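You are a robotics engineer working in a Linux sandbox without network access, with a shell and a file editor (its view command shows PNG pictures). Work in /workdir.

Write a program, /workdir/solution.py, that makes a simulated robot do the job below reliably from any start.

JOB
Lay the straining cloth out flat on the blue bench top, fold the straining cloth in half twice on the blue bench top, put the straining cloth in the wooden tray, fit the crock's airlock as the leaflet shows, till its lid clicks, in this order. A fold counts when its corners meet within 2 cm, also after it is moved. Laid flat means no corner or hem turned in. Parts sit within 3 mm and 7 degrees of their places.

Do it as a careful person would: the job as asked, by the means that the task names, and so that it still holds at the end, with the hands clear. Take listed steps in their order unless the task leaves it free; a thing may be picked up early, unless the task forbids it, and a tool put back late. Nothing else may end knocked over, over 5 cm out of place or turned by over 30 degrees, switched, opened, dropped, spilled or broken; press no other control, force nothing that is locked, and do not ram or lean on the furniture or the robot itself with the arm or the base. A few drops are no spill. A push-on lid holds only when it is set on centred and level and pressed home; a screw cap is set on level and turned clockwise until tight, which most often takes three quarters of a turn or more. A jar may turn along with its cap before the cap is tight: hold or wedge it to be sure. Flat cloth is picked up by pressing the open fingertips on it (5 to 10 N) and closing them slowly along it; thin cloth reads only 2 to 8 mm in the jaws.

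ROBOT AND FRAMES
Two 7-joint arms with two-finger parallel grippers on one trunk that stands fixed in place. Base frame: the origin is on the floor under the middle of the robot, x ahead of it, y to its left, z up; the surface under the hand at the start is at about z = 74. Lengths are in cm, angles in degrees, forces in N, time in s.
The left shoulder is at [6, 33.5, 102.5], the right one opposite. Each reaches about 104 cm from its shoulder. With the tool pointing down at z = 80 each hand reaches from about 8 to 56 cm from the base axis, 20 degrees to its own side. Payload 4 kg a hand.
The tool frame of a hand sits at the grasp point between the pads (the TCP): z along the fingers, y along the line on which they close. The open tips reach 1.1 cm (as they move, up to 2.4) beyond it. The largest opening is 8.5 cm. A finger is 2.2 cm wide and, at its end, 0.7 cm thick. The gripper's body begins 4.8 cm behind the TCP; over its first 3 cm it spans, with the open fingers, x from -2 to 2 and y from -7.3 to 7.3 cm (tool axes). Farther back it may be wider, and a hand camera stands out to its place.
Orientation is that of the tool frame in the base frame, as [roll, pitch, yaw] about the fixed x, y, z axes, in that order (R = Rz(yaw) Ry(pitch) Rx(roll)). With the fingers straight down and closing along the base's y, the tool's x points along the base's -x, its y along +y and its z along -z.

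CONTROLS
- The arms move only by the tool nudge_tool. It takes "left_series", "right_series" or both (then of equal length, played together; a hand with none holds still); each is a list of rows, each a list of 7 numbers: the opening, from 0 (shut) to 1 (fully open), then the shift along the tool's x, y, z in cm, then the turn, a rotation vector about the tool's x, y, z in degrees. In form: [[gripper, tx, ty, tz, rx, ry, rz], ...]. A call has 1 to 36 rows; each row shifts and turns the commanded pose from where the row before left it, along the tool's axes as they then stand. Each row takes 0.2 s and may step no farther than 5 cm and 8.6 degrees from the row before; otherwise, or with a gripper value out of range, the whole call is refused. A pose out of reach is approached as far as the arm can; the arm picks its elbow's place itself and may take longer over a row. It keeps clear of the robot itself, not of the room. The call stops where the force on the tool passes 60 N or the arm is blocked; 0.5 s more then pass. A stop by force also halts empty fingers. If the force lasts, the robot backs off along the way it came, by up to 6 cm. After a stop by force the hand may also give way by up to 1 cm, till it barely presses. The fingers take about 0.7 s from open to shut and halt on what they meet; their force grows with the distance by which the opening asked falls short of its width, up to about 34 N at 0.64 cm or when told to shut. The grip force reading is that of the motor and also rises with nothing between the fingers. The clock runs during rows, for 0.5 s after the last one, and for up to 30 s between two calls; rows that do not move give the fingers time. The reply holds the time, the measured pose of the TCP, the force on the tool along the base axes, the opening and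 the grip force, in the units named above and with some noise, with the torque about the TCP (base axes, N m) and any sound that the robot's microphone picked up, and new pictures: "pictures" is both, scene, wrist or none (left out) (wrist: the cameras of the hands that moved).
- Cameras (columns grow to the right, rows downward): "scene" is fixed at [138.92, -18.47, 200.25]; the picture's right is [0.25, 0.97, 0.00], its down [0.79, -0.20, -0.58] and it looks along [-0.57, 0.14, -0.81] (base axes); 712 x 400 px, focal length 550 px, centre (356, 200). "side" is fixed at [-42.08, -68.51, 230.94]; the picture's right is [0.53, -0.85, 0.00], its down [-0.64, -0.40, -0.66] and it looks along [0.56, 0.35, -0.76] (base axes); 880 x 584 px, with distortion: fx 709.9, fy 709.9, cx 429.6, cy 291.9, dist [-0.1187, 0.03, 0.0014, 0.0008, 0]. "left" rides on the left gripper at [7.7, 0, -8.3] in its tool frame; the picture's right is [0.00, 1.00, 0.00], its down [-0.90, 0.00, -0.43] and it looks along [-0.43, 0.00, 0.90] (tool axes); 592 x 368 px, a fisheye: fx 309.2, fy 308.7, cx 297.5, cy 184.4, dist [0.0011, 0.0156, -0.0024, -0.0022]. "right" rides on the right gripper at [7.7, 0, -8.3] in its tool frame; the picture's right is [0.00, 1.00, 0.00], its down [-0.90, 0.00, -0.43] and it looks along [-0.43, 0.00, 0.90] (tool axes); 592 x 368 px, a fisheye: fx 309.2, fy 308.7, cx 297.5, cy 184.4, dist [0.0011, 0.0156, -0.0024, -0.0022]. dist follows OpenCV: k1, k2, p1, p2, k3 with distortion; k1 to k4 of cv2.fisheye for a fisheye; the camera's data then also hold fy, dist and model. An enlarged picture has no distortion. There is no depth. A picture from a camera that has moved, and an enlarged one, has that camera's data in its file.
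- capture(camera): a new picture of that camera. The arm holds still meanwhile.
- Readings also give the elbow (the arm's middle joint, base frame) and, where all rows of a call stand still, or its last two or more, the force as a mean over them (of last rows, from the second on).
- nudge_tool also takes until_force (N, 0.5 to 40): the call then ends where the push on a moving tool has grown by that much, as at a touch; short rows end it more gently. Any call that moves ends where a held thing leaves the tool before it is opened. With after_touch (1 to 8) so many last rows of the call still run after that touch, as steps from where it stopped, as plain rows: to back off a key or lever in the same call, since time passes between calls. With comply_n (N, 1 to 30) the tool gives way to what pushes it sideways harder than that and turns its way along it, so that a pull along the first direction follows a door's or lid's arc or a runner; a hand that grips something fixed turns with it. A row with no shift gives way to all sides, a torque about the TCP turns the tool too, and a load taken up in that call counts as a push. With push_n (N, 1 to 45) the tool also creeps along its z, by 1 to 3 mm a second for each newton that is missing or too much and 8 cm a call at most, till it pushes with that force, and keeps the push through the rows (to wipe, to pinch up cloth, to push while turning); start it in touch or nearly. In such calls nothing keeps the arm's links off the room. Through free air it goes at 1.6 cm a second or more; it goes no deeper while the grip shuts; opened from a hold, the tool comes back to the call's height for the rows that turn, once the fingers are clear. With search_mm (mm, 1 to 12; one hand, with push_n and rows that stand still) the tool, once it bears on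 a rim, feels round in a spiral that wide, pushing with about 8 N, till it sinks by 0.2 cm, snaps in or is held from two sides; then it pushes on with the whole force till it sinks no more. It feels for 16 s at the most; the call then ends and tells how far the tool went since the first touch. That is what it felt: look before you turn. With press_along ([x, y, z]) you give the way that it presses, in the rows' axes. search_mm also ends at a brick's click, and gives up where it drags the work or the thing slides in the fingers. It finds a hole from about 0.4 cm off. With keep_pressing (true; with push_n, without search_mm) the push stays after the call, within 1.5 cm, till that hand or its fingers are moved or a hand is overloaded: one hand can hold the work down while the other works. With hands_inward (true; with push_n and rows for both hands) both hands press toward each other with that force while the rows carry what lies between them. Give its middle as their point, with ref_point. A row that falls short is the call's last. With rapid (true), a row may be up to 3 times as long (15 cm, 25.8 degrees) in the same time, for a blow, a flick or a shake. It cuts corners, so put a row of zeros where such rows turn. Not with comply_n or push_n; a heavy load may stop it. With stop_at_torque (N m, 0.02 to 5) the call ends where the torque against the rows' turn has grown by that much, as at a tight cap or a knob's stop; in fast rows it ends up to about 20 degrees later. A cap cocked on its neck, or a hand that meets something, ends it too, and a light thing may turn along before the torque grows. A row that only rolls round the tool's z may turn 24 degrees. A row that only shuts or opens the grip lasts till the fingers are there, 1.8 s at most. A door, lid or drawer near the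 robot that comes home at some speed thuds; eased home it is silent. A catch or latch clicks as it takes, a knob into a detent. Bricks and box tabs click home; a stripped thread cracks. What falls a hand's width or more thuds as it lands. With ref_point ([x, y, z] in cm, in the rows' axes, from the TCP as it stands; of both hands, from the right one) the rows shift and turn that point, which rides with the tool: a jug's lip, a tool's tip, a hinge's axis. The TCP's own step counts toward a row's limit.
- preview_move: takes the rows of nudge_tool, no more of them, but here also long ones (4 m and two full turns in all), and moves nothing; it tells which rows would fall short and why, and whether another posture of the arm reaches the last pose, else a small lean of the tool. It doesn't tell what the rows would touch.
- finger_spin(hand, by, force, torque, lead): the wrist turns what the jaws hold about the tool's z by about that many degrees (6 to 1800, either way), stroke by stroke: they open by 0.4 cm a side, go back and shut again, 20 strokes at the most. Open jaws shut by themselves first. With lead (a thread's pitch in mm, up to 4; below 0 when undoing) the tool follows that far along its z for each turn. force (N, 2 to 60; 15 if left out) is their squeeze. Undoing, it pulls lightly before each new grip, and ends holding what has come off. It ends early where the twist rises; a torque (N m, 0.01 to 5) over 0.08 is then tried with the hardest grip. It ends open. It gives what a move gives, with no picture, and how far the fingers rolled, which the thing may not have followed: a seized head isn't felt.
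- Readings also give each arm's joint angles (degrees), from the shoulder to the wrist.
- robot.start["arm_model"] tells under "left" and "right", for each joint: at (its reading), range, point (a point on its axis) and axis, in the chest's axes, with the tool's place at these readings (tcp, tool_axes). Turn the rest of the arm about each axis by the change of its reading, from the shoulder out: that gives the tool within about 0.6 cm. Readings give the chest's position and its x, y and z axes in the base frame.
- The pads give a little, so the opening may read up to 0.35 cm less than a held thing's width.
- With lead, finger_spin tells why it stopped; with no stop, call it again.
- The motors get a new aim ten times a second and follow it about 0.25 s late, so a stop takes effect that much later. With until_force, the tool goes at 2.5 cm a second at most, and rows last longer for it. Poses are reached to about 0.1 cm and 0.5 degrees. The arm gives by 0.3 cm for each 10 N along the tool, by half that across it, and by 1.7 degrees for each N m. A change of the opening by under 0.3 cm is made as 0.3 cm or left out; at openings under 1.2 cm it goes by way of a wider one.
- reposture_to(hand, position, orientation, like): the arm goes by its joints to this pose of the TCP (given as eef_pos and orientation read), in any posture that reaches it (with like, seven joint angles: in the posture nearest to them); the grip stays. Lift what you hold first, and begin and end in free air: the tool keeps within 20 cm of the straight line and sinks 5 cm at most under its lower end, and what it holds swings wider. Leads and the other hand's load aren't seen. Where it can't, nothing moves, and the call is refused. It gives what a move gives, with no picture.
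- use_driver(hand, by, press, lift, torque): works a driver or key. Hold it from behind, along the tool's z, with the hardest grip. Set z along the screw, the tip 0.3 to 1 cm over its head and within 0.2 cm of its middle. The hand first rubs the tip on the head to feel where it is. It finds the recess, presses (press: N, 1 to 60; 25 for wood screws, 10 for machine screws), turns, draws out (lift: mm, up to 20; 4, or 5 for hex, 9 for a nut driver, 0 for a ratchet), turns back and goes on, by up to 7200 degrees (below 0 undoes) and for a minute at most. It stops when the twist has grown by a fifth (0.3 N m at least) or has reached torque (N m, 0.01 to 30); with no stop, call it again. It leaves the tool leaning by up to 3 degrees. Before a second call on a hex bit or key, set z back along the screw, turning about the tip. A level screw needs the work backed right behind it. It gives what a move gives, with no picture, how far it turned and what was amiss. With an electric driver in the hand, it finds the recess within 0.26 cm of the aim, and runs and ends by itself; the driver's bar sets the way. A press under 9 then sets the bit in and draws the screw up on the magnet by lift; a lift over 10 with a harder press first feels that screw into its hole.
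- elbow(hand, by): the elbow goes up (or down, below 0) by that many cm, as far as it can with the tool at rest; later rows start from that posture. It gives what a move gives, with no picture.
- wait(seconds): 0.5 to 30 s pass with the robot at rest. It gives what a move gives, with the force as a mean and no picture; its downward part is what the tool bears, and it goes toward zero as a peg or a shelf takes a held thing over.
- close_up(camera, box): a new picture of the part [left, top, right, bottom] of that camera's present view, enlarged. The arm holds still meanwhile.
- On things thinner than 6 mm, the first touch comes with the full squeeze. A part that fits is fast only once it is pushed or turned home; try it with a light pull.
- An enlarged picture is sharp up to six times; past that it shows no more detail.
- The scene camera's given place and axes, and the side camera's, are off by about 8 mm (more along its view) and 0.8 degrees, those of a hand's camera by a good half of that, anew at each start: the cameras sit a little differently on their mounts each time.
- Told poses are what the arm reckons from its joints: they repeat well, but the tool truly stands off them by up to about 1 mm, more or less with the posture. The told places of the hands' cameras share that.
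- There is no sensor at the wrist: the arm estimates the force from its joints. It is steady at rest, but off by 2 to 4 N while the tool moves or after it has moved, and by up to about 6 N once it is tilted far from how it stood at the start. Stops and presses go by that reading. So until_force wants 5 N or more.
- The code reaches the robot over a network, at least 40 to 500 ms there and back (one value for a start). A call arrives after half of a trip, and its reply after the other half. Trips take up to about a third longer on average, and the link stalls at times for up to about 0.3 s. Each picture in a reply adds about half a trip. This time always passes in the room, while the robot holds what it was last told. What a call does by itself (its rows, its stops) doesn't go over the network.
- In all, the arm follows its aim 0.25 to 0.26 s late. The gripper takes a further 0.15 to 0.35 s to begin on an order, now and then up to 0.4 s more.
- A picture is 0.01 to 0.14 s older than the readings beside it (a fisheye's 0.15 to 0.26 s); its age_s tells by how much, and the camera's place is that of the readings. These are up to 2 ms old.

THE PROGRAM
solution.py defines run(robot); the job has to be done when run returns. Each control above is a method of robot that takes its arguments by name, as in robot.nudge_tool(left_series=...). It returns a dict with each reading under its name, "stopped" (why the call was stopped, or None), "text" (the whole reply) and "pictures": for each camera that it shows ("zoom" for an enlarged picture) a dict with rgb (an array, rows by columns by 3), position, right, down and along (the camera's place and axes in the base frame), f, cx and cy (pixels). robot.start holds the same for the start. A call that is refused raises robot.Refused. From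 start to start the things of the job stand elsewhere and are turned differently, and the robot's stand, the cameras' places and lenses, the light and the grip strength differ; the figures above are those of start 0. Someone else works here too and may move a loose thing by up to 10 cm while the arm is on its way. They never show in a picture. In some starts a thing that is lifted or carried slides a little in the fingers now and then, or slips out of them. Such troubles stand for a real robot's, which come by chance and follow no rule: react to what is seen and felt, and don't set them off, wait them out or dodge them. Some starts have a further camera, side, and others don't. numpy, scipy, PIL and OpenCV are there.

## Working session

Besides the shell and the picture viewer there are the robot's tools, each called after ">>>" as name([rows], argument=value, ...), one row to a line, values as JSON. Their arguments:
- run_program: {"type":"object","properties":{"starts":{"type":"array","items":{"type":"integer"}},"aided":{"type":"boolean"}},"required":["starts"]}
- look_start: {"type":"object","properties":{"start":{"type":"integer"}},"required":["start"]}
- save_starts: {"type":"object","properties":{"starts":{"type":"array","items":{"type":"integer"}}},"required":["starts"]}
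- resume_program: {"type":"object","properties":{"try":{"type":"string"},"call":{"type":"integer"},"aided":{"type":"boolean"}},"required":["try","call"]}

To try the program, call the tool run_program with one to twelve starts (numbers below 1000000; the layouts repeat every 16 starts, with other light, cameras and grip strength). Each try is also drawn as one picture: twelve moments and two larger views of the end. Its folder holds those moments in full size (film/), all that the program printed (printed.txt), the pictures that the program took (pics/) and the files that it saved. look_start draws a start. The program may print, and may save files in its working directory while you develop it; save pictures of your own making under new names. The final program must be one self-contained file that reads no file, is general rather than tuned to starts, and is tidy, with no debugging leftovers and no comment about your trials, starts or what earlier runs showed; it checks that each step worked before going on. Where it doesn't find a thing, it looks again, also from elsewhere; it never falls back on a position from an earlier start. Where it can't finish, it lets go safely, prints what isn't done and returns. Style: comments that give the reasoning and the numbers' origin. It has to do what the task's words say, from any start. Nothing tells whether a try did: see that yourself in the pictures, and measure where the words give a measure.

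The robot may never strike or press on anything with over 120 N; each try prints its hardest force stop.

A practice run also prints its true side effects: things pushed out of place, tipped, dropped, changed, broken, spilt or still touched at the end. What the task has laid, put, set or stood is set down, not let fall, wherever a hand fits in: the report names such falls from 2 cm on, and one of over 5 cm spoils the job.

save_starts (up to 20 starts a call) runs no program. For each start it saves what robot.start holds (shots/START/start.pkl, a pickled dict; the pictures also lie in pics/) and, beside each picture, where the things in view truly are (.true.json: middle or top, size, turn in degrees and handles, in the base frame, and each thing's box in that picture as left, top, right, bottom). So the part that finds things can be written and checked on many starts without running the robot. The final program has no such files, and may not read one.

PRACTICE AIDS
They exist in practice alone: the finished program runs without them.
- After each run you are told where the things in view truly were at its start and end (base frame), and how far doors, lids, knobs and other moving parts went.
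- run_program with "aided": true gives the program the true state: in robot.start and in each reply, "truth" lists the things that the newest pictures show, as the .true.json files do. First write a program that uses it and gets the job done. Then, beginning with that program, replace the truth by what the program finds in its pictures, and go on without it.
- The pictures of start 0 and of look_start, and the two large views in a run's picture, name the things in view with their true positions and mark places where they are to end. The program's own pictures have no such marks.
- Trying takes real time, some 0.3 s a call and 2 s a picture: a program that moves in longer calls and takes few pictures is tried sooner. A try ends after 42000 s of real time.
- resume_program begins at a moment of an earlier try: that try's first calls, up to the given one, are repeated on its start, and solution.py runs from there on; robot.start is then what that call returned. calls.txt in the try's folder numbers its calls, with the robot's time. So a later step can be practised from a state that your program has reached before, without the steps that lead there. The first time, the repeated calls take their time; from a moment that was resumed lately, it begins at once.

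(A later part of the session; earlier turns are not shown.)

```bash
cd /workdir; cat src/a_geom.py src/b_arms.py
```

```text
"""Lay the straining cloth flat, fold it twice, put it in the tray, then fit the crock's airlock.

Everything is found with the two hand cameras. Lengths are in cm, angles in degrees, forces in N, all in the
base frame. "Near" and "far" are as the robot sees them.
"""
import math
from collections import namedtuple

import cv2
import numpy as np
from scipy import ndimage as ndi
from scipy.cluster.hierarchy import fcluster, linkage
from scipy.optimize import least_squares, minimize
from scipy.spatial.transform import Rotation as Rot

HANDS = ('left', 'right')
SIDE = {'left': 1, 'right': -1}
AHEAD, LEFT, UP = np.eye(3)

# From the robot's description.
TOP = 74.0                              # the bench top
OPEN = 8.5                              # largest opening
TIP = 2.4                               # shut fingertips beyond the tool point
FINGER_HALF, FINGER_THICK = 1.1, 0.7
CAMERA = np.array([7.7, 0, -8.3])       # hand camera in the tool frame
CAMERA_TILT = 25.5                      # its axis against the fingers
# From the arm model: the wrist lies 31 cm behind the tool point, and the elbow's range keeps it between 24 and
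# 73.5 cm from the shoulder. A few cm are kept in hand at either end.
WRIST, NEAREST, FARTHEST = 31.0, 29.0, 69.0
UPPER_ARM, FOREARM = 42.0, 31.4


class Trouble(Exception):
    """A step did not do what it should."""


# ------------------------------------------------------------------------------------------------ geometry

def unit(v):
    v = np.asarray(v, float)
    return v / (np.linalg.norm(v) + 1e-9)


def distance(a, b):
    return np.linalg.norm(np.asarray(a) - np.asarray(b), axis=-1)


def heading(angle):
    return np.array([math.cos(math.radians(angle)), math.sin(math.radians(angle))])


def angle_of(v):
    return math.degrees(math.atan2(v[1], v[0]))


def wrap(angle, period=360):
    return (angle + period / 2) % period - period / 2


def across(v):
    """v turned a quarter to the left."""
    return np.array([-v[1], v[0]])


def turned(axis, angle):
    return Rot.from_rotvec(unit(axis) * angle, degrees=True).as_matrix()


def spun(points, angle):
    return np.asarray(points) @ turned(UP, angle)[:2, :2].T


def angle_between(R0, R1):
    return math.degrees(Rot.from_matrix(R0.T @ R1).magnitude())


def grid(reach, step):
    """Offsets that fill a square."""
    line = np.arange(-reach, reach + step / 2, step)
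    return np.stack(np.meshgrid(line, line), -1).reshape(-1, 2)


# ---------------------------------------------------------------------------------------------- hand poses

# A waypoint: tool point, tool axes, opening and least number of rows. None keeps what there is.
Way = namedtuple('Way', 'p R gap rows', defaults=(None, None, None, 1))


def shoulder(hand):
    return np.array([6, 33.5 * SIDE[hand], 102.5])


def downward(azimuth=0.0, lean=0.0):
    """Fingers down, the camera toward the azimuth, and the fingers leaning that way too."""
    return turned(UP, azimuth) @ turned(LEFT, -lean) @ np.diag([1.0, -1, -1])


def sideways(hand, dip, roll=0.0, toe=0.0):
    """Fingers toward the other hand, dip below level and toe toward the far side.

    At roll 0 the pads face up and down and the camera is on the far side; rolling to -180 takes it round
    underneath, the way that the edge of a cloth turns as it is folded away from the robot.
    """
    s = SIDE[hand]
    return turned(UP, s * toe) @ turned(AHEAD, s * (dip - 90)) @ downward(-s * roll)


def swing_and_roll(hand, R):
    """R as a swing of the fingers from straight down and a roll about them, which follows the last joint."""
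    axis = np.cross(-UP, R[:, 2])
    swing = unit(axis) * math.degrees(math.atan2(np.linalg.norm(axis), -R[2, 2]))
    azimuth = angle_of(Rot.from_rotvec(-swing, degrees=True).apply(R[:, 0]))
    return np.r_[swing, wrap(-SIDE[hand] * azimuth + 22) - 22]


def from_swing_and_roll(hand, turn):
    return Rot.from_rotvec(turn[:3], degrees=True).as_matrix() @ downward(-SIDE[hand] * turn[3])


def tip_length(gap):
    """The fingers move on a linkage: 2.4 cm beyond the tool point when shut, 1.1 when open."""
    return np.interp(gap, [0, 2.6, 4.24, 6.45, OPEN], [TIP, 2.38, 2.22, 1.79, 1.09])


def tip_at(tip, R, gap=None, rows=1):
    """The waypoint at which the fingers, when shut, end at tip."""
    return Way(np.asarray(tip, float) - TIP * R[:, 2], R, gap, rows)


def above(xy, height, R, gap=0.0):
    """The waypoint with the middle of the fingertips over xy and their lowest edge so high over the bench."""
    lowest = FINGER_HALF * abs(R[2, 0]) + (gap / 2 + FINGER_THICK) * abs(R[2, 1])
    return Way(np.r_[xy, TOP + height + lowest] - tip_length(gap) * R[:, 2], R, gap)


def touching(xy, height, R, gap=0.0):
    """As above, but with that end of leaning fingertips over xy which touches first."""
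    return above(xy + R[:2, 0] * FINGER_HALF * np.clip(R[2, 0] / 0.1, -1, 1), height, R, gap)


def arm_at(hand, way):
    """From the shoulder to the wrist, and how far the upper arm leans from upright with the elbow at its highest."""
    reach = way.p - WRIST * way.R[:, 2] - shoulder(hand)
    span = np.linalg.norm(reach)
    return reach, math.acos(reach[2] / span) - math.acos(min(1, (UPPER_ARM ** 2 + span ** 2 - FOREARM ** 2)
                                                             / (2 * UPPER_ARM * span)))


def elbow_at(hand, way):
    """From the shoulder to the elbow at its highest, and from there to the wrist."""
    reach, lean = arm_at(hand, way)
    upper = UPPER_ARM * (unit(reach * (1, 1, 0)) * math.sin(lean) + UP * math.cos(lean))
    return upper, reach - upper


def strain(hand, way):
    """By about how many cm the arm would have to stretch or fold too far, or bring the wrist in too near.

    The upper arm has to lean forward by 8 degrees: where it stands upright, the shoulder's joints line up and swing.
    """
    reach, lean = arm_at(hand, way)
    span = np.linalg.norm(reach)
    return max(0.0, span - FARTHEST, NEAREST - span, (math.radians(8) - lean) * UPPER_ARM)


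def wrist_at(hand, way):
    """How far the wrist is bent and rolled. Its limits are 117 and 175 degrees."""
    x, y, z = unit(elbow_at(hand, way)[1]) @ way.R
    return math.degrees(math.acos(z)), abs(angle_of((x, y)))


def cramp(hand, way):
    """By how many degrees the wrist comes too near to its limits, or to being straight, where it flips."""
    bend, roll = wrist_at(hand, way)
    return max(0, bend - 100, 18 - bend) + max(0, roll - 140) * min(1, bend / 40)


def dipped(hand, pose, dip):
    """pose(dip), or with the fingers as much steeper as the wrist needs."""
    return min((pose(dip + more) for more in range(0, 31, 3)), key=lambda way: max(110, wrist_at(hand, way)[0]))


def eased(hand, way):
    """The waypoint, moved level toward the shoulder or away from it as far as the arm needs."""
    inward = unit((shoulder(hand) - way.p + WRIST * way.R[:, 2]) * (1, 1, 0))
    return min((way._replace(p=way.p + inward * k) for k in sorted(range(-10, 25), key=abs)),
               key=lambda each: strain(hand, each))


def within_reach(hand, tip, R, toward=None):
    """R, with the fingers leaned away from the shoulder, or in a given direction, as little as reaches tip."""
    axis = np.cross(np.asarray(tip) - shoulder(hand) if toward is None else toward, UP)
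    for lean in range(0, 57, 2):
        leaned = turned(axis, lean) @ R
        if distance(tip - (TIP + WRIST) * leaned[:, 2], shoulder(hand)) < FARTHEST:
            break
    return leaned


def hand_balls(way):
    """Centres and radii of balls that cover fingers, linkage, body, wrist and cameras."""
    gap = way.gap or 0.0
    tip = tip_length(gap)
    finger = [(gap / 2 + 0.3, tip - 0.8, 1.1), (gap / 2 + 0.6, tip - 2.5, 1.3), (gap / 2 + 1.3, tip - 4.5, 1.7),
              (3.6 + gap * 0.2, -5.0, 2.0), (3.6 + gap * 0.2, -7.0, 2.1)]
    balls = np.array([(0, s * y, z, r) for s in (1, -1) for y, z, r in finger]
                     + [(0, 0, -9, 4.0), (0, 0, -13, 4.5), (0, 0, -18, 4.7), (0, 0, -24, 4.7), (0, 0, -30, 5.0),
                        (8.2, 0, -9.0, 2.6), (5.5, 2.5, -15.5, 2.6), (5.5, -2.5, -15.5, 2.6)])
    return way.p + balls[:, :3] @ way.R.T, balls[:, 3]


def clearance(way, posts):
    """Least gap between a hand and upright cylinders (x, y, radius, top)."""
    centres, radii = hand_balls(way)
    least = 99.0
    for x, y, radius, top in posts:
        beside, over = distance(centres[:, :2], (x, y)) - radius, centres[:, 2] - top
        gaps = np.where((beside > 0) & (over > 0), np.hypot(beside, over), np.maximum(beside, over))
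        least = min(least, (gaps - radii).min())
    return least


def arm_balls(hand, way):
    """Those of the hand, and more along the arm: 5 cm, and the 1.5 cm by which the robot keeps clear of itself."""
    (centres, radii), (upper, fore), steps = hand_balls(way), elbow_at(hand, way), np.linspace(0.2, 1, 6)[:, None]
    return np.r_[centres, shoulder(hand) + np.r_[upper * steps, upper + fore * steps[:-1]]], np.r_[radii, [6.5] * 11]


def arms_apart(left, right):
    """Least gap between the arms, each given by its balls."""
    return (distance(left[0][:, None], right[0][None]) - left[1][:, None] - right[1][None]).min()


# -------------------------------------------------------------------------------------------------- motion

class Arms:
    """Turns waypoints in the base frame into the rows of nudge_tool, and keeps track of what was commanded."""

    # Above the crock and out of the other hand's way.
    REST = {hand: Way(np.array([49.0, 31 * SIDE[hand], 102]), downward(), OPEN) for hand in HANDS}

    def __init__(self, robot):
        self.robot, self.last = robot, robot.start
        self.opening = {hand: min(OPEN, self.gap(hand)) for hand in HANDS}
        self.p, self.R, self.turn = {}, {}, {}
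        for hand in HANDS:
            self.aim_from(hand, *self.pose(hand)[:2], roll=self.joints(hand)[6])

    def pose(self, hand):
        R = Rot.from_euler('xyz', self.last[hand + '_orientation'], degrees=True).as_matrix()
        return Way(np.array(self.last[hand + '_eef_pos'], float), R, self.gap(hand))

    def joints(self, hand):
        return np.array(self.last[hand + '_joint angles'], float)

    def gap(self, hand):
        return self.last[hand + '_finger_gap']

    def tip(self, hand):
        return self.p[hand] + TIP * self.R[hand][:, 2]

    def aim_from(self, hand, p, R, roll=None):
        """Take p and R as the commanded pose, with the roll that is nearest to the one so far."""
        turn = swing_and_roll(hand, R)
        roll = self.turn[hand][3] if roll is None else roll
        turn[3] = roll + wrap(turn[3] - roll)
        self.p[hand], self.R[hand], self.turn[hand] = p, R, turn

    def shifted(self, hand, by, gap=None, rows=1):
        return Way(self.p[hand] + by, None, gap, rows)

    def raised(self, hand, z):
        rise = z - self.p[hand][2]
        return Way(eased(hand, Way(self.p[hand] + rise * UP, self.R[hand])).p) if rise > 0 else None

    def rows_to(self, ways, step):
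        """Rows that take each hand straight to its waypoint, all hands arriving together."""
        ends, count = {}, 1
        for hand, way in ways.items():
            p = self.p[hand] if way.p is None else way.p
            turn = self.turn[hand] if way.R is None else swing_and_roll(hand, way.R)
            tenths = [from_swing_and_roll(hand, each) for each in np.linspace(self.turn[hand], turn, 11)]
            angle = 10 * max(map(angle_between, tenths, tenths[1:]))        # a row may turn 8.6 degrees
            count = max(count, way.rows, math.ceil(distance(p, self.p[hand]) / step), math.ceil(angle / 8.3))
            ends[hand] = (p, turn)
        rows = {hand: [] for hand in ways}
        for hand, (p, turn) in ends.items():
            if ways[hand].gap is not None:
                self.opening[hand] = float(np.clip(ways[hand].gap, 0, OPEN))
            for each in np.linspace(self.turn[hand], turn, count + 1)[1:]:
                R = from_swing_and_roll(hand, each)
                rotation = Rot.from_matrix(self.R[hand].T @ R).as_rotvec(degrees=True)
                row = np.r_[self.opening[hand] / OPEN, self.R[hand].T @ (p - self.p[hand]) / count, rotation]
                rows[hand].append(row.tolist())
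                self.R[hand] = R
            self.p[hand], self.turn[hand] = p, turn
        return rows

    def play(self, plan, step=4.8, **options):
        """Play a list of waypoints for each hand. Returns why the move ended early, if it did."""
        rows = {hand: [] for hand in plan}
        for ways in zip(*plan.values()):
            if any(ways):
                for hand, more in self.rows_to({hand: way or Way() for hand, way in zip(plan, ways)}, step).items():
                    rows[hand] += more
        count = len(next(iter(rows.values())))
        if not count:
            return None
        size = math.ceil(count / math.ceil(count / 36))
        for first in range(0, count, size):
            series = {hand + '_series': rows[hand][first:first + size] for hand in plan}
            self.last = self.robot.nudge_tool(**series, **options)
            stopped = self.last['stopped'] or ('out of reach' if 'out of reach' in self.last['text'] else None)
            if stopped:
                break
        if stopped or 'push_n' in options:
            for hand in plan:
                p, R = self.pose(hand)[:2]
                # Along the tool the arm gives 0.3 cm for 10 N, and the pads a little more.
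                give = 0.04 * (R[:, 2] @ self.last[hand + '_contact_force']) if 'push_n' in options else 0.0
                steady = angle_between(R, self.R[hand]) < 3
                self.aim_from(hand, p - give * R[:, 2], self.R[hand] if steady else R,
                              roll=None if steady else self.joints(hand)[6] - 40)
        return stopped

    def go(self, plan, step=4.8, within=0.6):
        """A move through free air, checked against the readings and corrected. Two degrees count as 1 cm."""
        stopped = self.play(plan, step)
        aims = {hand: Way(self.p[hand], self.R[hand]) for hand in plan}
        for attempt in range(4):
            if stopped:
                raise Trouble('a move was stopped: ' + stopped[:80])
            errors = {hand: max(distance(self.pose(hand).p, aim.p), (angle_between(self.pose(hand).R, aim.R) - 1) / 2)
                      for hand, aim in aims.items()}
            off = [hand for hand in plan if errors[hand] > within]
            if not off:
                return
            if attempt == 3 or attempt and max(errors.values()) > 3:
                break
            if attempt:                                 # the first time, the arm may just be late
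                for hand in off:
                    self.aim_from(hand, *self.pose(hand)[:2])
            stopped = self.play({hand: [aims[hand]] for hand in off}, min(step, 3))
        for hand in off:
            self.aim_from(hand, *self.pose(hand)[:2])
        if max(errors.values()) > 1.5:
            raise Trouble('the %s hand did not get where it should' % off[0])

    def lift_elbow(self, hand, beyond):
        """Elbows drift down and out, toward the wall, as the hands turn. The third joint tells how far."""
        if abs(self.joints(hand)[2]) > beyond:
            try:
                self.last = self.robot.elbow(hand=hand, by=30)
            except self.robot.Refused:
                pass

    def go_warily(self, plan, step=4.8):
        """Where the left arm reaches across, a sinking elbow flips its wrist, so it is lifted at every waypoint."""
        for ways in zip(*plan.values()):
            self.go({hand: [way._replace(rows=5)] for hand, way in zip(plan, ways)}, step, 1.5)
            self.lift_elbow('left', 20)

    def flipped(self, hand):
        """Whether shoulder or wrist have gone over into a posture with less room."""
        q = self.joints(hand)
        return q[1] < 0 or q[5] < 0 or abs(q[2]) > 70

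    def rest(self, hands=HANDS):
        """Up and back to the resting place, with the elbow up and the wrist bent down."""
        def way_home(hand):                             # a flipped arm would swing its elbow out on the way
            return [self.raised(hand, 98), None if self.flipped(hand) else self.REST[hand]]

        if self.play({hand: way_home(hand) for hand in hands}):
            for hand in hands:
                self.play({hand: way_home(hand)})
        for hand in hands:
            rest = self.REST[hand]
            if self.flipped(hand) or distance(self.pose(hand).p, rest.p) > 3:
                orientation = Rot.from_matrix(rest.R).as_euler('xyz', degrees=True).tolist()
                self.last = self.robot.reposture_to(hand=hand, position=rest.p.tolist(), orientation=orientation,
                                                    like=[0, 20, 0, 85, 0, 75, 0])
                self.aim_from(hand, *self.pose(hand)[:2], roll=0)
            self.lift_elbow(hand, 35)

    def squeeze(self, hands):
        """On thin cloth the fingers often halt with a weak grip; easing them and shutting again gives the full one."""
        for _ in range(3):
            weak = [hand for hand in hands if self.last[hand + '_gripper_force'] < 18]
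            if weak:
                self.play({hand: [Way(gap=max(0.33, self.gap(hand) + 0.08), rows=3), Way(gap=0, rows=3)]
                           for hand in weak})
```

```bash
cd /workdir; sed -n 272,312p src/h_cloth.py; cat src/f_cloth_see.py src/g_site.py src/j_run.py
```

```text
            wrists('faced'); peek('faced')  #DEV
            if not stopped and len(self.holders()) == 2:
                return outline, self.both(lambda hand: tips[hand] - (0, grip.slack * SIDE[hand]))
            print('The fingers missed a corner.')
            arms.play(self.both(lambda hand: [Way(gap=grip.opening)] + approach[hand][::-1]), 3)
            outline = see(outline.size)
        raise Trouble('the corners could not be taken')

    def let_go_of_faces(self, bend=False):
        """Where the right hand holds a bend, that springs open and clings: it goes first, while the left holds on."""
        arms = self.arms
        held = self.both(lambda hand: Way(arms.p[hand], arms.R[hand]))
        peek('down')  #DEV
        if bend:
            arms.play({'right': face_release('right', held['right'], 2 * BEND)})
            peek('half')  #DEV
        arms.play(self.both(lambda hand: face_release(hand, held[hand]), ['left'] if bend else HANDS))
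        peek('free')  #DEV
        self.site.cloth_y = (arms.tip('left')[1] + arms.tip('right')[1]) / 2

        def clear(hand):
            tip = arms.tip(hand) + 10 * UP + 2 * SIDE[hand] * LEFT
            return [eased(hand, tip_at(tip, within_reach(hand, tip, held[hand].R)))]

        arms.play(self.both(clear))
        arms.rest()

    def pinch(self, pinches):
        """Press with 7 N and shut slowly, the inner finger staying put, so that only the rim is drawn in."""
        arms = self.arms

        def pose(hand, height, attempt=0):
            return touching(pinches[hand].xy + 0.7 * attempt * pinches[hand].inward, height, pinches[hand].way.R, PINCH)

        def high(hand):
            xy = pinches[hand].xy
            return above(xy, 22, within_reach(hand, np.r_[xy, TOP + 22], pinches[hand].way.R), PINCH)

        def stroke(hand):
            inward, fingers = np.r_[pinches[hand].inward, 0], arms.R[hand][:, 2]
            return [Way(rows=4)] + [
# ------------------------------------------------------------------------------------------ seeing the cloth

WIDTH, LENGTH = 34.4, 39.0              # along the hems and between them
STRIPE = 3.9                            # from a hem to the middle of its pair of stripes
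WHOLE = [(LENGTH, WIDTH), (WIDTH, LENGTH)]

# Corners go near left, near right, far right, far left. size is (depth, width), as it should be. The tips are
# where the cloth comes nearest to the corners, the gaps how near, and spill how far it sticks out of the rectangle.
Outline = namedtuple('Outline', 'corners angle size tips gaps spill')


def sides_of(outline):
    """Lengths of the near, right, far and left side."""
    return distance(outline.corners, np.roll(outline.corners, -1, 0))


def cloth_mask(plan, allowed):
    """The largest patch of cream with red stripes, out to the sharpest edge round it."""
    allowed = allowed & plan.seen
    stripes = plan.coloured((30, 70), 0.3) & allowed
    burnt = plan.rgb[..., :2].min(2) > 243              # in a bright picture the cream turns white
    pale = (plan.warm > 0.05) & (plan.strength < 0.42) & (abs(plan.red) < 0.16) & (plan.light > -0.7) | burnt
    patches = plan.morph(pale & allowed | stripes, cv2.MORPH_CLOSE, 0.3)
    patches = plan.morph(patches, cv2.MORPH_OPEN, 0.4)          # without the joints of the floor
    core = largest(plan.morph(ndi.binary_fill_holes(patches), cv2.MORPH_OPEN, 1.0))
    if (core & pale).sum() < 50 * plan.density ** 2:
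        return None
    # Glare turns the blue top grey, so only what is nearly as warm as the cloth, or clearly blue, is sure.
    cream, zone = np.percentile(plan.warm[core & pale], 60), plan.morph(core, cv2.MORPH_DILATE, 1.6)
    markers = np.zeros(core.shape, np.int32)
    wood = plan.morph(plan.coloured((5, 28), 0.45), cv2.MORPH_OPEN, 0.5)
    markers[(plan.warm < cream - 0.28) | wood | ~allowed | ~zone] = 1
    sure = pale & (plan.warm > cream - 0.09) | burnt | stripes
    markers[plan.morph(sure & patches & zone, cv2.MORPH_ERODE, 0.1)] = 2
    grown = cv2.watershed(np.ascontiguousarray(plan.rgb), markers) == 2
    return ndi.binary_fill_holes(largest(plan.morph(grown, cv2.MORPH_OPEN, 0.2)))


def corner_near(picture, guess, *sides):
    """The place near guess from which two edges of the cloth run along sides. Where none shows, guess itself."""
    plan, places, steps = Plan(picture, guess, 7, TOP + 0.2), guess + grid(2.5, 0.1), []
    cream = np.clip((plan.warm + 0.28) / 0.5, 0, 1)     # 0 on the blue top
    for along, inward in (sides, sides[::-1]):
        line = places[:, None] + np.outer(np.arange(0.3, 2.8, 0.3), along)
        step = plan.at(cream, line + 0.2 * inward) - plan.at(cream, line - 0.2 * inward)
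        steps.append((step * plan.at(plan.seen, line)).mean(1))
    best = np.argmax(sum(steps))
    return places[best] if min(step[best] for step in steps) > 0.2 else guess


class Cloth:
    """The cloth as one picture shows it."""

    def __init__(self, plan, mask):
        self.plan, self.mask = plan, mask
        self.open = mask.sum() / plan.density ** 2 / (WIDTH * LENGTH)
        self.centre = plan.points[mask].mean(0)
        self.rim = plan.rim(mask)
        red = plan.coloured((30, 70), 0.3) & plan.morph(mask, cv2.MORPH_ERODE, 0.2)
        self.stripes = plan.points[::2, ::2][red[::2, ::2]]

    def outline(self, sizes):
        """The rectangle of one of the sizes that most of the rim and the stripes agree with.

        The far side counts for less: it is the one that was held last, and may be turned in.
        """
        line, best = np.arange(-60, 60, 0.1), None

        def tally(places, blur):
            return ndi.gaussian_filter1d(np.histogram(places, np.r_[line, 60])[0].astype(float), blur * 10)

        for angle in np.arange(-45, 45, 0.5):
            rim, stripes = (spun(points - self.centre, -angle) for points in (self.rim, self.stripes))
            rims, reds = [tally(each, 0.4) for each in rim.T], [tally(each, 0.9) for each in stripes.T]
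            for size in sizes:
                score, middle = 0, []
                for span, edges, red, trust in zip(size, rims, reds, (0.5, 1)):
                    def at(values, offset):
                        return np.interp(line + offset, line, values)

                    below = np.cumsum(edges)
                    outside = at(below, -span / 2 - 1) + below[-1] - at(below, span / 2 + 1)
                    votes = at(edges, -span / 2) + trust * at(edges, span / 2) - 0.08 * outside
                    if span == LENGTH:
                        votes += at(red, STRIPE - span / 2) + at(red, span / 2 - STRIPE)
                    score += votes.max()
                    middle.append(line[votes.argmax()] + 0.05)
                if best is None or score > best[0]:
                    best = (score, angle, np.array(size), np.array(middle))
        _, angle, size, middle = best
        rim = spun(self.rim - self.centre, -angle) - middle
        corners = np.array([self.corner(size / 2 - rim * signs, size) * -signs + size / 2 * signs
                            for signs in np.array([(-1, 1), (-1, -1), (1, -1), (1, 1)])])
        corners = self.centre + spun(corners + middle, angle)
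        tips = self.rim[distance(self.rim[:, None], corners).argmin(0)]
        return Outline(corners, angle, size, tips, distance(tips, corners), (abs(rim) - size / 2).max())

    def front(self, depth):
        """An outline from the near side alone, which holds even where another side is turned in."""
        def straight_part(angle):
            x = spun(self.rim, -angle)[:, 0]
            lines = x.min() + np.arange(0, 3, 0.1)
            votes = np.exp(-((x[:, None] - lines) / 0.5) ** 2).sum(0)
            return votes.max(), angle, lines[votes.argmax()]

        _, angle, line = max(map(straight_part, np.arange(-30, 30, 0.5)))
        x, y = spun(self.rim, -angle).T
        strip, near = y[abs(x - line - 1.75) < 1.25], []
        for end, inward in ((strip.max(), -1), (strip.min(), 1)):
            beside = x[(abs(y - end - 4 * inward) < 2) & (x < line + 2.5)]
            near.append((np.median(beside) if len(beside) else line, end))
        corners = spun(np.r_[near, np.array(near[::-1]) + (depth, 0)], angle)
        tips = self.rim[distance(self.rim[:, None], corners).argmin(0)]
        return Outline(corners, angle, np.array([depth, np.ptp(strip)]), tips, distance(tips, corners), 0.0)

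    @staticmethod
    def corner(rim, size):
        """Where the two sides meet, with the rim given from the rectangle's corner inward. Cloth shears a little."""
        corner = np.zeros(2)
        for axis in (0, 1):
            along, off = rim[:, 1 - axis], rim[:, axis]
            near = (along > 2.5) & (along < min(14, size[1 - axis] - 2.5)) & (abs(off) < 2)
            if near.sum() > 70:
                line = np.polyfit(along[near], off[near], 1)
                if abs(line[0]) < 0.15 and np.std(off[near] - np.polyval(line, along[near])) < 0.2:
                    corner[axis] = line[1]
        return corner

    def hem_ends(self):
        """Both ends of the longest run of stripes that shows, left one first, with the way it runs there."""
        if len(self.stripes) < 20:
            return None
        tree = linkage(self.stripes, 'single')
        runs = fcluster(tree, max(4.5, tree[-1, 2] - 0.01), 'distance')     # two hems at most; folds hide a few cm
        found = []
        for run in set(runs):
            points = self.stripes[runs == run]
            apart = distance(points[:, None], points[None])
            ends = [(points[apart[end] < 2.5].mean(0), unit(points[end] - points[apart[end] < 6].mean(0)))
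                    for end in np.unravel_index(apart.argmax(), apart.shape)]
            found.append((apart.max(), sorted(ends, key=lambda end: -end[0][1])))
        length, ends = max(found, key=lambda each: each[0])
        return ends if length > 10 else None


# ------------------------------------------------------------------------------------------------ the bench

class Site:
    """The bench and what stands on it, as last seen."""

    def __init__(self, robot):
        self.arms = Arms(robot)
        self.eyes = Eyes(self.arms)
        self.bench = self.tray = self.heap = self.cloth_y = None
        self.things = {}

    def survey(self):
        """Find everything with both cameras, from further places if the first two don't show it all."""
        eyes = self.eyes
        for count, (x, y, turn) in enumerate([(52, 21, 90), (56, 21, 0), (66, 36, 0), (50, 36, 0), (66, 16, 0)]):
            eyes.aim({hand: eyes.viewpoint(hand, (x, y * SIDE[hand], 122), -turn * SIDE[hand]) for hand in HANDS})
            for hand in HANDS:
                eyes.whole(hand)
            if count == 0:
                continue
            left, right = (eyes.calibrate(hand) for hand in HANDS)
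            self.bench = bench = find_bench(left)
            if bench:
                self.tray = next(filter(None, (find_tray(picture, bench) for picture in right[::-1])), None)
                self.things = {}
                self.heap = self.cloth_in(right[-1], (bench.left + bench.right) / 2) or self.heap
            if bench and self.tray and self.heap:
                self.cloth_y = self.heap.centre[1]
                self.things = find_things(left, bench, [(*xy, 1.5, TOP + 4) for xy in self.heap.rim[::20]])
                if len(self.things) == len(LOOKS):
                    break
        if 'crock' not in self.things:
            raise Trouble('bench, tray, cloth and crock are not all to be seen')
        self.measure_edge()

    def measure_edge(self):
        """The fingers will work 3 mm from the bench's edge, so it is measured from close by."""
        for y in self.cloth_y + np.array([-16, -28, -4]):
            edge = self.bench.edge
            self.eyes.aim({'right': self.eyes.viewpoint('right', (edge + 8, y, TOP + 25), lean=10)})
            picture = self.eyes.enlarged('right', (edge, y, TOP), 10)
            edge = edge_near(picture, edge, y + np.arange(-8, 8.1, 0.5), 2.5)
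            if edge is not None:
                self.bench = self.bench._replace(edge=edge)
                return
        raise Trouble("the bench's edge is not to be seen")

    def posts(self):
        return posts_of(self.things) + tray_posts(self.tray)

    def cloth_in(self, picture, y, z=TOP + 0.1):
        """The cloth on the bench around y, if the picture shows it."""
        edge, right, left = self.bench
        plan = Plan(picture, (edge + 21, y), 27, z)
        posts = posts_of(self.things)
        if self.tray:
            posts += tray_posts(self.tray) + [(*self.tray.centre, TRAY_SIDE / 2, TRAY_TOP)]
        xs, ys = np.moveaxis(plan.points, -1, 0)
        leaflet = (xs > edge + LEAFLET - 1) & (ys > (left + right) / 2 + 6)
        overhang = (xs > edge - 4.5) & (plan.light > 0)     # the floor and the robot's stand are darker than the top
        mask = cloth_mask(plan, ((xs > edge) | overhang) & (ys > right + 0.3) & ~leaflet & ~plan.hidden_by(posts))
        return None if mask is None else Cloth(plan, mask)

    def see_cloth(self):
        """The cloth from above, with the camera turned and set off so that its fingers are out of the way."""
        edge, right, left = self.bench
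        places = [self.cloth_y, right + 63, right + 35]
        while places:
            y = places.pop(0)
            self.eyes.aim({'left': Arms.REST['left'],
                           'right': self.eyes.viewpoint('right', (edge + 19, y - 12, TOP + 52), 90)})
            picture = self.eyes.enlarged('right', (edge + 21, y, TOP), 27)
            cloth = self.cloth_in(picture, y)
            if cloth is None:
                continue
            if abs(cloth.rim[:, 1] - y).max() > 26 and abs(cloth.centre[1] - y) > 3 and places:
                places[0] = cloth.centre[1]             # it runs out of the picture
                continue
            # From this height the camera's tilt is worth 3 mm; the bench's edge in the same picture takes it out.
            covered = cloth.plan.points[cloth.mask & (cloth.plan.points[..., 0] < edge + 2), 1]
            free = [line for line in y + np.arange(-26, 26, 0.5) if not (abs(covered - line) < 1.5).any()]
            seen = edge_near(picture, edge, free, 1.2) if len(free) > 8 else None
            if seen is not None:
                picture.position[0] += edge - seen
            self.cloth_y = cloth.centre[1]
            return self.cloth_in(picture, y, TOP + (0.1 if cloth.open > 0.45 else 0.6)) or cloth
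        raise Trouble('the cloth is not to be seen on the bench')

    def see_things(self, skip, gap=OPEN):
        """Find the crock and the small things anew, from two sides."""
        edge, _, left = self.bench
        pictures = []
        for x, y in ((18, -44), (24, -22)):
            self.eyes.aim({'left': self.eyes.viewpoint('left', (edge + x, left + y, 122))._replace(gap=gap)})
            pictures.append(self.eyes.whole('left'))
        things = find_things(pictures, self.bench, skip=skip)
        if 'crock' not in things:
            raise Trouble('the crock is not to be seen')
        self.things = things

    def see_tray(self):
        """Find the tray anew, first where it should be. Returns the picture."""
        edge, right, _ = self.bench
        for x, y in (self.tray.centre, (edge + 42, right + 25), (edge + 28, right + 45)):
            self.eyes.aim({'left': Arms.REST['left'], 'right': self.eyes.viewpoint('right', (x - 9, y, 122))})
            picture = self.eyes.whole('right')
            tray = find_tray(picture, self.bench)
            if tray:
                self.tray = tray
                return picture
        raise Trouble('the tray is not to be seen')

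    def move_tray(self, centre, angle, avoid=None):
        """Slide the tray by its left wall, taking hold away from the points to avoid. Returns a picture of it."""
        arms = self.arms
        for _ in range(4):
            picture = self.see_tray()
            tray = self.tray
            if distance(tray.centre, centre) < 2.5 and abs(tray.angle - angle) < 8:
                return picture

            def wall(along, centre=tray.centre, angle=tray.angle):
                return centre + spun((along, (tray.size[1] - TRAY_WALL) / 2), angle)

            along = -6 if avoid is None else max((-6, -9, -3, 0),
                                                 key=lambda along: min(3.5, distance(avoid, wall(along)).min()))
            start, end = wall(along), wall(along, centre, angle)
            lean = min(range(0, 41, 2), key=lambda lean: sum(strain('right', above(xy, 1.6, downward(turn, lean)))
                                                             for xy, turn in ((start, tray.angle), (end, angle))))
            R = downward(tray.angle, lean)
            arms.go({'right': [eased('right', above(start, 20, R, 3.4)), above(start, 5, R, 3.4)]})
            if not arms.play({'right': [above(start, 1.6, R, 3.4)]}, 0.5, until_force=10):
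                arms.play({'right': [Way(gap=0), Way()]})
            if abs(arms.gap('right') - TRAY_WALL) < 0.5:
                ways = [above(wall(along, tray.centre + (centre - tray.centre) * k, turn), 1.75, downward(turn, lean))
                        for k, turn in zip(np.linspace(0, 1, 5), np.linspace(tray.angle, angle, 5))]
                if not arms.play({'right': ways + [above(end, 1.6, ways[-1].R)]}, 2.2):
                    self.tray = tray._replace(centre=np.array(centre), angle=angle)
            arms.play({'right': [Way(gap=3.0), Way(), arms.raised('right', TOP + 10)]}, 3)
        raise Trouble('the tray could not be moved')


# -------------------------------------------------------------------------------------------------- the job

def put_cloth_away(site, to_do):
    """The tray stands where the cloth has to be spread, so it waits in the back corner and is then put back."""
    home, work = site.tray, ClothWork(site)
    corner = (site.bench.edge + 55, site.bench.right + 12.8)
    print('lane', work.lane, 'bench', site.bench, site.tray, site.things)  #DEV
    try:
        for _ in range(3):
            try:
                site.move_tray(corner, 0, site.heap.rim)
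                to_do.update(CLOTH_STEPS)
                flat = work.lay_flat()
                to_do.discard(CLOTH_STEPS[0])
                packet = work.fold_twice(flat)
                to_do.discard(CLOTH_STEPS[1])
                work.put_in_tray(packet)
                to_do.discard(CLOTH_STEPS[2])
                return
            except Trouble as trouble:
                print('Starting over with the cloth:', trouble)
                work.lay_down()
        raise Trouble('three goes at the cloth failed')
    finally:
        site.move_tray(home.centre, home.angle)


CLOTH_STEPS = ['lay the cloth flat', 'fold it twice', 'put it in the tray']
AIRLOCK_STEPS = {name: 'fit the ' + name for name in PARTS}


def run(robot):
    site, steps = Site(robot), CLOTH_STEPS + list(AIRLOCK_STEPS.values())
    to_do = set(steps)
    try:
        site.survey()
        put_cloth_away(site, to_do)
        site.arms.rest()
        airlock = Airlock(site)
        for name, step in AIRLOCK_STEPS.items():
            airlock.fit(name)
            to_do.discard(step)
        print('Done.')
    except (Trouble, robot.Refused) as trouble:
        print('Stopped: %s. Not done: %s.' % (trouble, ', '.join(step for step in steps if step in to_do)))
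    site.arms.play({hand: [site.arms.raised(hand, 104), Arms.REST[hand]] for hand in HANDS})
```

```bash
cd /workdir; cat src/c_see.py; cat dev/wrap.py; cat dev/x18.py; cat dv.py
```

```text
# ------------------------------------------------------------------------------------------------- cameras

class Picture:
    """A picture taken from a hand's pose, the camera moved by its mount's error (shift and turn, tool frame)."""

    def __init__(self, data, pose, error=np.zeros(6)):
        self.data, self.rgb, self.pose = data, data['rgb'], pose
        self.position = np.asarray(data['position']) + pose.R @ error[:3]
        axes = np.c_[data['right'], data['down'], data['along']]
        self.axes = Rot.from_rotvec(pose.R @ error[3:], degrees=True).as_matrix() @ axes

    def project(self, points):
        x, y, z = np.moveaxis((np.asarray(points) - self.position) @ self.axes, -1, 0)
        data = self.data
        if data.get('model') == 'fisheye':
            radius = np.hypot(x, y) + 1e-9
            angle = np.arctan2(radius, z)
            scale = angle * (1 + sum(k * angle ** (2 * n + 2) for n, k in enumerate(data['dist']))) / radius
        else:
            scale = 1 / np.maximum(z, 1e-3)
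        return np.stack([data['cx'] + data['f'] * x * scale, data['cy'] + data.get('fy', data['f']) * y * scale], -1)

    def on_level(self, points, z):
        """Where points seem to lie if they are taken to be at the height z."""
        rays = np.asarray(points) - self.position
        return self.position[:2] + rays[..., :2] * (z - self.position[2]) / rays[..., 2:]


def sample(image, rows, columns):
    return ndi.map_coordinates(image, [rows, columns], order=1, mode='nearest')


def mount_error(data, pose):
    """The error of a hand camera's told place, from where the pads of the open fingers show in its picture.

    Work is done close to the fingers, and there this leaves less than 1 mm.
    """
    # Outline of a pad in the tool frame: outer front edge, tip, inner edge of the tip, inner back edge. The
    # tip's front corner is rounded, so the outline runs a quarter of a cm inside the pad's full width.
    corners = np.array([(0.84, 5.11, 0.35), (0.84, 5.11, 1.05), (0.84, 4.26, 1.05), (-1.1, 4.26, 1.05),
                        (-1.1, 4.26, -2.5)])
    points, ahead = [], []
    for s in (1, -1):
        for a, b, count in zip(corners * (1, s, 1), corners[1:] * (1, s, 1), (4, 6, 12, 16)):
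            points += [a + (b - a) * k for k in np.linspace(0.2, 0.8, count)]
            ahead += [unit(b - a) * 0.05 * s] * count
    R, told = pose.R, Picture(data, pose)
    points = pose.p + np.array(points) @ R.T
    along = told.project(points + np.array(ahead) @ R.T) - told.project(points)
    outward = np.c_[-along[:, 1], along[:, 0]] / np.linalg.norm(along, axis=1)[:, None]
    light = cv2.GaussianBlur(data['rgb'].max(2).astype(np.float32) + 15, (0, 0), 0.8)

    def brightening(image, pixels, width):
        outer, inner = pixels + outward * width, pixels - outward * width
        return sample(image, outer[..., 1], outer[..., 0]) - sample(image, inner[..., 1], inner[..., 0])

    # A coarse search over shifts of three times the stated error, then a fit to the edges themselves.
    best, error = -1, None
    for depth in np.arange(-1.6, 1.61, 0.2):
        shifts = np.c_[grid(1.3, 0.07), np.full(len(grid(1.3, 0.07)), depth)] @ told.axes.T
        scores = np.clip(brightening(np.log(light), told.project(points - shifts[:, None]), 2.5), -0.3, 0.4).mean(1)
        if scores.max() > best:
            best, error = scores.max(), np.r_[R.T @ shifts[scores.argmax()], 0, 0, 0]
    for reach in (4, 3):
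        pixels = Picture(data, pose, error).project(points)
        steps = np.arange(-reach, reach + 0.01, 0.1)
        rise = brightening(light, pixels + steps[:, None, None] * outward, 0.7)
        edges, clear = pixels + steps[rise.argmax(0), None] * outward, rise.max(0) > 8

        def misfit(e):
            off = ((Picture(data, pose, e).project(points) - edges) * outward).sum(1)
            return np.r_[off * clear, e / 0.33]         # the mounts are good to about 0.33 cm and degrees an axis

        error = least_squares(misfit, error, loss='soft_l1').x
    return error


def disk(radius):
    return cv2.getStructuringElement(cv2.MORPH_ELLIPSE, (2 * round(radius) + 1,) * 2)


def largest(mask):
    labels, count = ndi.label(mask)
    return labels == np.bincount(labels[mask]).argmax() if count else mask


class Plan:
    """A picture seen from straight above, as if everything in it lay at the height z."""

    def __init__(self, picture, centre, half, z=TOP, density=10):
        self.picture, self.z, self.density = picture, z, density
        self.origin = np.asarray(centre[:2], float) - half
        rows, columns = (np.ones(2) * half * 2 * density).astype(int)
        self.points = self.place(np.stack(np.mgrid[:rows, :columns], -1))
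        points = np.dstack([self.points, np.full((rows, columns), z)])
        pixels = picture.project(points).astype(np.float32)
        self.rgb = cv2.remap(picture.rgb, pixels[..., 0], pixels[..., 1], cv2.INTER_LINEAR,
                             borderMode=cv2.BORDER_REPLICATE)
        self.seen = ((pixels > 1) & (pixels < np.array(picture.rgb.shape[1::-1]) - 2)).all(2)
        rays = (points - picture.position) / distance(points, picture.position)[..., None]
        for ball, radius in list(zip(*hand_balls(picture.pose)))[:10]:      # the hand's own fingers
            self.seen &= rays @ unit(ball - picture.position) < math.cos(radius / distance(ball, picture.position))
        # Colours are log ratios, which shade doesn't change, and the bench's blue takes out the camera's cast:
        # against white it has 0.28 more blue and 0.18 more green than red.
        light = np.log(cv2.GaussianBlur(self.rgb.astype(np.float32), (0, 0), 0.8) + 3)
        ratios = light[..., :1] - light[..., [2, 1]]
        blue = (ratios[..., 0] < -0.12) & self.seen
        cast = np.median(ratios[blue], 0) + (0.28, 0.18) if blue.mean() > 0.05 else (0, 0)
        self.warm, self.red = np.moveaxis(ratios - cast, -1, 0)
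        self.hue, self.strength = np.degrees(np.arctan2(self.red, self.warm)), np.hypot(self.red, self.warm)
        self.light = light.max(2) - (np.median(light.max(2)[blue]) if blue.any() else light.mean())

    def place(self, cells):
        return self.origin + np.asarray(cells) / self.density

    def at(self, layer, points):
        cells = (np.asarray(points) - self.origin) * self.density
        return sample(layer.astype(np.float32), cells[..., 0], cells[..., 1])

    def coloured(self, hues, least):
        return (self.hue > hues[0]) & (self.hue < hues[1]) & (self.strength > least) & self.seen

    def bench(self):
        return (self.warm < -0.08) & (self.red > -0.42) & (self.light > -0.8) & self.seen

    def morph(self, mask, operation, radius):
        return cv2.morphologyEx(mask.astype(np.uint8), operation, disk(radius * self.density)) > 0

    def rim(self, mask):
        contours = cv2.findContours(mask.astype(np.uint8), cv2.RETR_EXTERNAL, cv2.CHAIN_APPROX_NONE)[0]
        return self.place(max(contours, key=len)[:, 0, ::-1])

    def hidden_by(self, posts):
        """What upright cylinders (x, y, radius, top) cover in this view."""
        mask = np.zeros(self.seen.shape, np.uint8)
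        for x, y, radius, top in posts:
            rings = [np.r_[(x, y) + radius * heading(a), z] for a in range(0, 360, 30) for z in (TOP, top)]
            cells = (self.picture.on_level(rings, self.z) - self.origin) * self.density
            cv2.fillConvexPoly(mask, cv2.convexHull(cells[:, ::-1].round().astype(np.int32)), 1)
        return mask > 0


class Eyes:
    """The two hand cameras."""

    def __init__(self, arms):
        self.arms = arms
        self.error = {hand: np.zeros(6) for hand in HANDS}
        # Whole pictures with the fingers wide open.
        self.plain = {hand: [Picture(arms.robot.start['pictures'][hand], arms.pose(hand))] for hand in HANDS}

    def viewpoint(self, hand, position, azimuth=0.0, lean=CAMERA_TILT):
        """The waypoint that puts the camera at position. Where it stays short of that, it leans toward there."""
        R = downward(azimuth, lean)
        camera = eased(hand, Way(position - R @ CAMERA, R)).p + R @ CAMERA
        short = (position - camera)[:2] @ heading(azimuth)
        R = downward(azimuth, lean + math.degrees(math.atan2(short, camera[2] - TOP)))
        return eased(hand, Way(camera - R @ CAMERA, R, OPEN))

    def aim(self, ways):
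        """Go up, over to the waypoints, and let the arms come to rest: a picture is up to 0.26 s old."""
        arms = self.arms
        for last_go in (False, True):
            try:
                arms.go({hand: [arms.raised(hand, 100), way, Way()] for hand, way in ways.items()})
                if last_go or not any(map(arms.flipped, ways)):
                    return
            except Trouble:
                if last_go:
                    raise
            arms.rest(list(ways))

    def whole(self, hand):
        data = self.arms.robot.capture(camera=hand)['pictures'][hand]
        picture = Picture(data, self.arms.pose(hand), self.error[hand])
        if picture.pose.gap > OPEN - 0.1:
            self.plain[hand].append(picture)
        return picture

    def calibrate(self, hand):
        """Returns the pictures taken so far, corrected. In their mean the background fades and the fingers stay."""
        last, mean = self.plain[hand][-1], np.mean([each.rgb for each in self.plain[hand]], 0)
        self.error[hand] = mount_error(dict(last.data, rgb=mean), last.pose)
        self.plain[hand] = [Picture(each.data, each.pose, self.error[hand]) for each in self.plain[hand]]
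        return self.plain[hand][1:]

    def enlarged(self, hand, centre, half):
        """An enlarged picture of the level square around centre."""
        pose, earlier = self.arms.pose(hand), self.plain[hand][0]
        square = np.asarray(centre) + np.c_[grid(half, half), np.zeros(9)]
        pixels = earlier.project(earlier.pose.p + (square - pose.p) @ pose.R @ earlier.pose.R.T)
        size = np.array(earlier.rgb.shape[1::-1])
        low = np.clip(pixels.min(0), 0, size - 40)
        box = np.r_[low, np.clip(pixels.max(0), low + 40, size)].astype(int)
        reply = self.arms.robot.close_up(camera=hand, box=box.tolist())
        return Picture(reply['pictures']['zoom'], pose, self.error[hand])



# ================================================================= development wrapper
import pickle, traceback, sys as _sys, time as _time, builtins as _b
np.set_printoptions(precision=2, suppress=True, linewidth=220)
_LOG = open('log.txt', 'w'); _REC = []; _P = None
def print(*a, **k):
    _b.print(*a, file=_LOG, **k); _LOG.flush()
def _where():
    f = _sys._getframe(2); names = []
    while f and f.f_code.co_name != 'run':
        if f.f_code.co_name not in ('play', 'go', 'go_warily', 'aim', 'call', '<lambda>', '_run'): names.append(f.f_code.co_name)
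        f = f.f_back
    return '<'.join(names[:3])
class Proxy:
    def __init__(s, robot):
        s.r, s.start, s.Refused, s.n, s.T, s.t = robot, robot.start, robot.Refused, 0, {}, 0
        s.truth(robot.start); s.last = robot.start
    def truth(s, r):
        s.now = {t['name'] + ('_top' if 'top' in t else ''): t for t in r.pop('truth', [])}; s.T.update(s.now)
    def __getattr__(s, name):
        def call(**k):
            s.n += 1; w = _where()
            if name == 'close_up' and 'see_cloth' in w and s.last['time'] > CLOTH_CAP: raise TimeoutError('cloth cap')
            if s.last['time'] > CAP: raise TimeoutError('cap')
            try: r = getattr(s.r, name)(**k)
            except s.r.Refused as e:
                print('  #%d %s %s REFUSED %s' % (s.n, name, w, str(e)[:300])); raise
            if r.get('pictures'):
                s.truth(r); _REC.append(dict(n=s.n, where=w, pictures=r['pictures'], truth=s.now, pose={h: (s.last[h + '_eef_pos'], s.last[h + '_orientation'], s.last[h + '_finger_gap']) for h in HANDS}))
                pickle.dump(_REC[-1], open('rec%03d.pkl' % s.n, 'wb')); _REC.pop()
                print('  #%d %s %s' % (s.n, name, w))
            elif 'left_eef_pos' in r:
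                s.last = r; hs = [h for h in HANDS if h + '_series' in k or k.get('hand') == h]
                extra = [l[:230] for l in r['text'].split('\n') if l and not l.startswith(('left_', 'right_', 'time', 'chest', 'left joints', 'right joints', 'stops so far'))]
                print('  #%d t%.1f %s' % (s.n, r['time'], w), *['%s p%s F%s g%.2f/%d J%s' % (h[0], np.round(r[h + '_eef_pos'], 1).tolist(), np.round(r[h + '_contact_force']).astype(int).tolist(), r[h + '_finger_gap'], r[h + '_gripper_force'], np.round(r[h + '_joint angles']).astype(int).tolist()) for h in hs], *extra, sep=' | ')
            return r
        return call
def _cloth():
    t = _P.now.get('straining cloth')
    return 'TRUE %s top %s open %s' % (t['own_corners'], t['top_z'], t['lies_open']) if t else 'no truth'
def peek(tag):
    if not PEEK: return
    cam = 'side' if 'side' in _P.start['pictures'] else 'scene'
    t = _P.T.get('straining cloth'); d = _P.start['pictures'][cam]; box = None
    if t and tag in ('down', 'half', 'free', 'hung', 'pinned', 'faced'):
        c = np.mean([_P.last[h + '_eef_pos'] for h in HANDS], 0) + ((5, 0, -4) if tag in ('faced', 'hung') else (-7, 0, -2))
        r = distance(*[_P.last[h + '_eef_pos'] for h in HANDS]) / 2 + 11
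        q = (c - d['position']) @ np.c_[d['right'], d['down'], d['along']]; u = np.array([d['cx'], d['cy']]) + d['f'] * q[:2] / q[2]; w = d['f'] * r / q[2]
        size = np.array(d['rgb'].shape[1::-1]); lo = np.clip(u - w, 0, size - 40); box = np.r_[lo, np.clip(u + w, lo + 40, size)].astype(int).tolist()
    if box: _P.close_up(camera=cam, box=box)
    else: _P.capture(camera=cam)
    print('PEEK', tag, _cloth())
def wrists(tag):
    if not PEEK or _sys._getframe(2).f_code.co_name == 'face_pass': return
    for h in HANDS: _P.capture(camera=h)
    print('WRIST', tag, _cloth())
def note(cloth, outline):
    print('SEEN', cloth and 'open %.2f' % cloth.open, outline and 'angle %.1f size %s gaps %s sides %s spill %.1f corners %s' % (outline.angle, outline.size, outline.gaps.round(1), (sides_of(outline) - np.tile(outline.size[::-1], 2)).round(1), outline.spill, outline.corners.round(1).tolist()), '\n    ', _cloth())
    if cloth is not None and _P.n:
        P = cloth.plan; im = P.rgb.copy(); px = lambda p: tuple(((p - P.origin) * P.density).astype(int)[::-1].tolist())
        for p in cloth.rim[::4]: cv2.circle(im, px(p), 1, (0, 0, 0), -1)
        for k in range(4 if outline else 0): cv2.line(im, px(outline.corners[k]), px(outline.corners[k - 1]), (0, 255, 0), 1)
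        cv2.imwrite('c%03d.jpg' % _P.n, im[::-1, ::-1, ::-1])
def note_round(guess, circle, free):
    near = sorted((t for t in _P.now.values() if 'foot_top_z' in t), key=lambda t: distance(np.r_[t['centre'][:2], t['foot_top_z'][1]], guess))[:1]
    print('ROUND guess', np.array(guess), 'got', circle.centre, 'axis', circle.axis, '%.2f' % circle.support, free and ('free', free.centre, round(float(free.support), 2)), [(t['name'], t['centre'], t['foot_top_z'], t['tilt']) for t in near])
_run, _cloth_job = run, put_cloth_away
def put_cloth_away(site, to_do):
    try:
        if DO_CLOTH: _cloth_job(site, to_do)
    except Exception:
        print('CLOTH FAILED', traceback.format_exc())
    print('CLOTH END', _P.last['time'], to_do, _P.T.get('straining cloth'))
def run(robot):
    global _P
    _P = Proxy(robot)
    try: _run(_P)
    except Exception: print('CRASH', traceback.format_exc())
    print('END', _P.last['time'])
PEEK = DO_CLOTH = True

CLOTH_CAP, CAP = 700, 900

class Airlock:
    def __init__(s, site): pass
    def fit(s, name): pass
CLOTH_CAP, CAP = 640, 680
import pickle,glob,sys,os,numpy as np,cv2
sys.path.insert(0,'/workdir')
from mont import mont
for _f in sorted(glob.glob('/workdir/src/*.py')): exec(compile(open(_f).read(),_f,'exec'))
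def pose_of(d,gap=8.52):
    r=np.array(d['right']);dn=np.array(d['down']);al=np.array(d['along'])
    A=np.c_[[0,1,0],[-0.903,0,-0.43],[-0.43,0,0.903]]
    R=np.c_[r,dn,al]@np.linalg.inv(A); u,_,vt=np.linalg.svd(R); R=u@vt
    return Way(np.array(d['position'])-R@CAMERA,R,gap)
def truth(rep):
    return {t['name'] + ('_top' if 'top' in t else ''): t for t in rep.get('truth',[])}
_C={}
def old(run,s):
    R=pickle.load(open('/workdir/runs/%s_start%d/rec.pkl'%(run,s),'rb')); D=dict(R); T={}
    for t,r in R[:10 if run=='012' else 2][::-1]: T.update(truth(r))
    f='/tmp/err_%s_%d.pkl'%(run,s)
    if os.path.exists(f): E=pickle.load(open(f,'rb'))
    else:
        E={}
        for h in HANDS:
            ds=[r['pictures'][h] for t,r in R if t.endswith(h) and h in r['pictures']]
            E[h]=mount_error(dict(ds[0],rgb=np.mean([d['rgb'] for d in ds],0)),pose_of(ds[0]))
        pickle.dump(E,open(f,'wb'))
    return R,T,E
S012=[0,1,2,3,4,5,7,8,9,11,13,14]; S011=[0,1,2,3,4,5,6,7,8,10,11,14]
def show(im): return np.ascontiguousarray(im[::-1,::-1,::-1])
def rec(run,s,n): return pickle.load(open('/workdir/runs/%s_start%d/rec%03d.pkl'%(run,s,n),'rb'))
def recs(run,s,key=''):
    out=[pickle.load(open(f,'rb')) for f in sorted(glob.glob('/workdir/runs/%s_start%d/rec*.pkl'%(run,s)))]
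    return [r for r in out if key in r['where']]
def pose_in(r,h):
    p,o,g=r['pose'][h]; return Way(np.array(p),Rot.from_euler('xyz',o,degrees=True).as_matrix(),g)
def errs(run,s):
    f='/tmp/err_%s_%d.pkl'%(run,s)
    if not os.path.exists(f):
        R=recs(run,s,'whole<survey'); E={}
        for h in HANDS:
            ds=[r for r in R if h in r['pictures']]
            E[h]=mount_error(dict(ds[-1]['pictures'][h],rgb=np.mean([d['pictures'][h]['rgb'] for d in ds],0)),pose_in(ds[-1],h))
        pickle.dump(E,open(f,'wb'))
    return pickle.load(open(f,'rb'))
def pic_of(run,s,r,h=None):
    k=next(iter(r['pictures'])); h=h or (k if k in HANDS else min(HANDS,key=lambda h:distance(r['pose'][h][0],r['pictures'][k]['position'])))
    return Picture(r['pictures'][k],pose_in(r,h),errs(run,s)[h])
LAY=pickle.load(open('/tmp/layouts.pkl','rb'))
def bench_of(s):
    tb=LAY[s%16]['blue bench top_top']['top']; return Bench(tb[0]-34.8,tb[1]-62.8,tb[1]+62.8)
```

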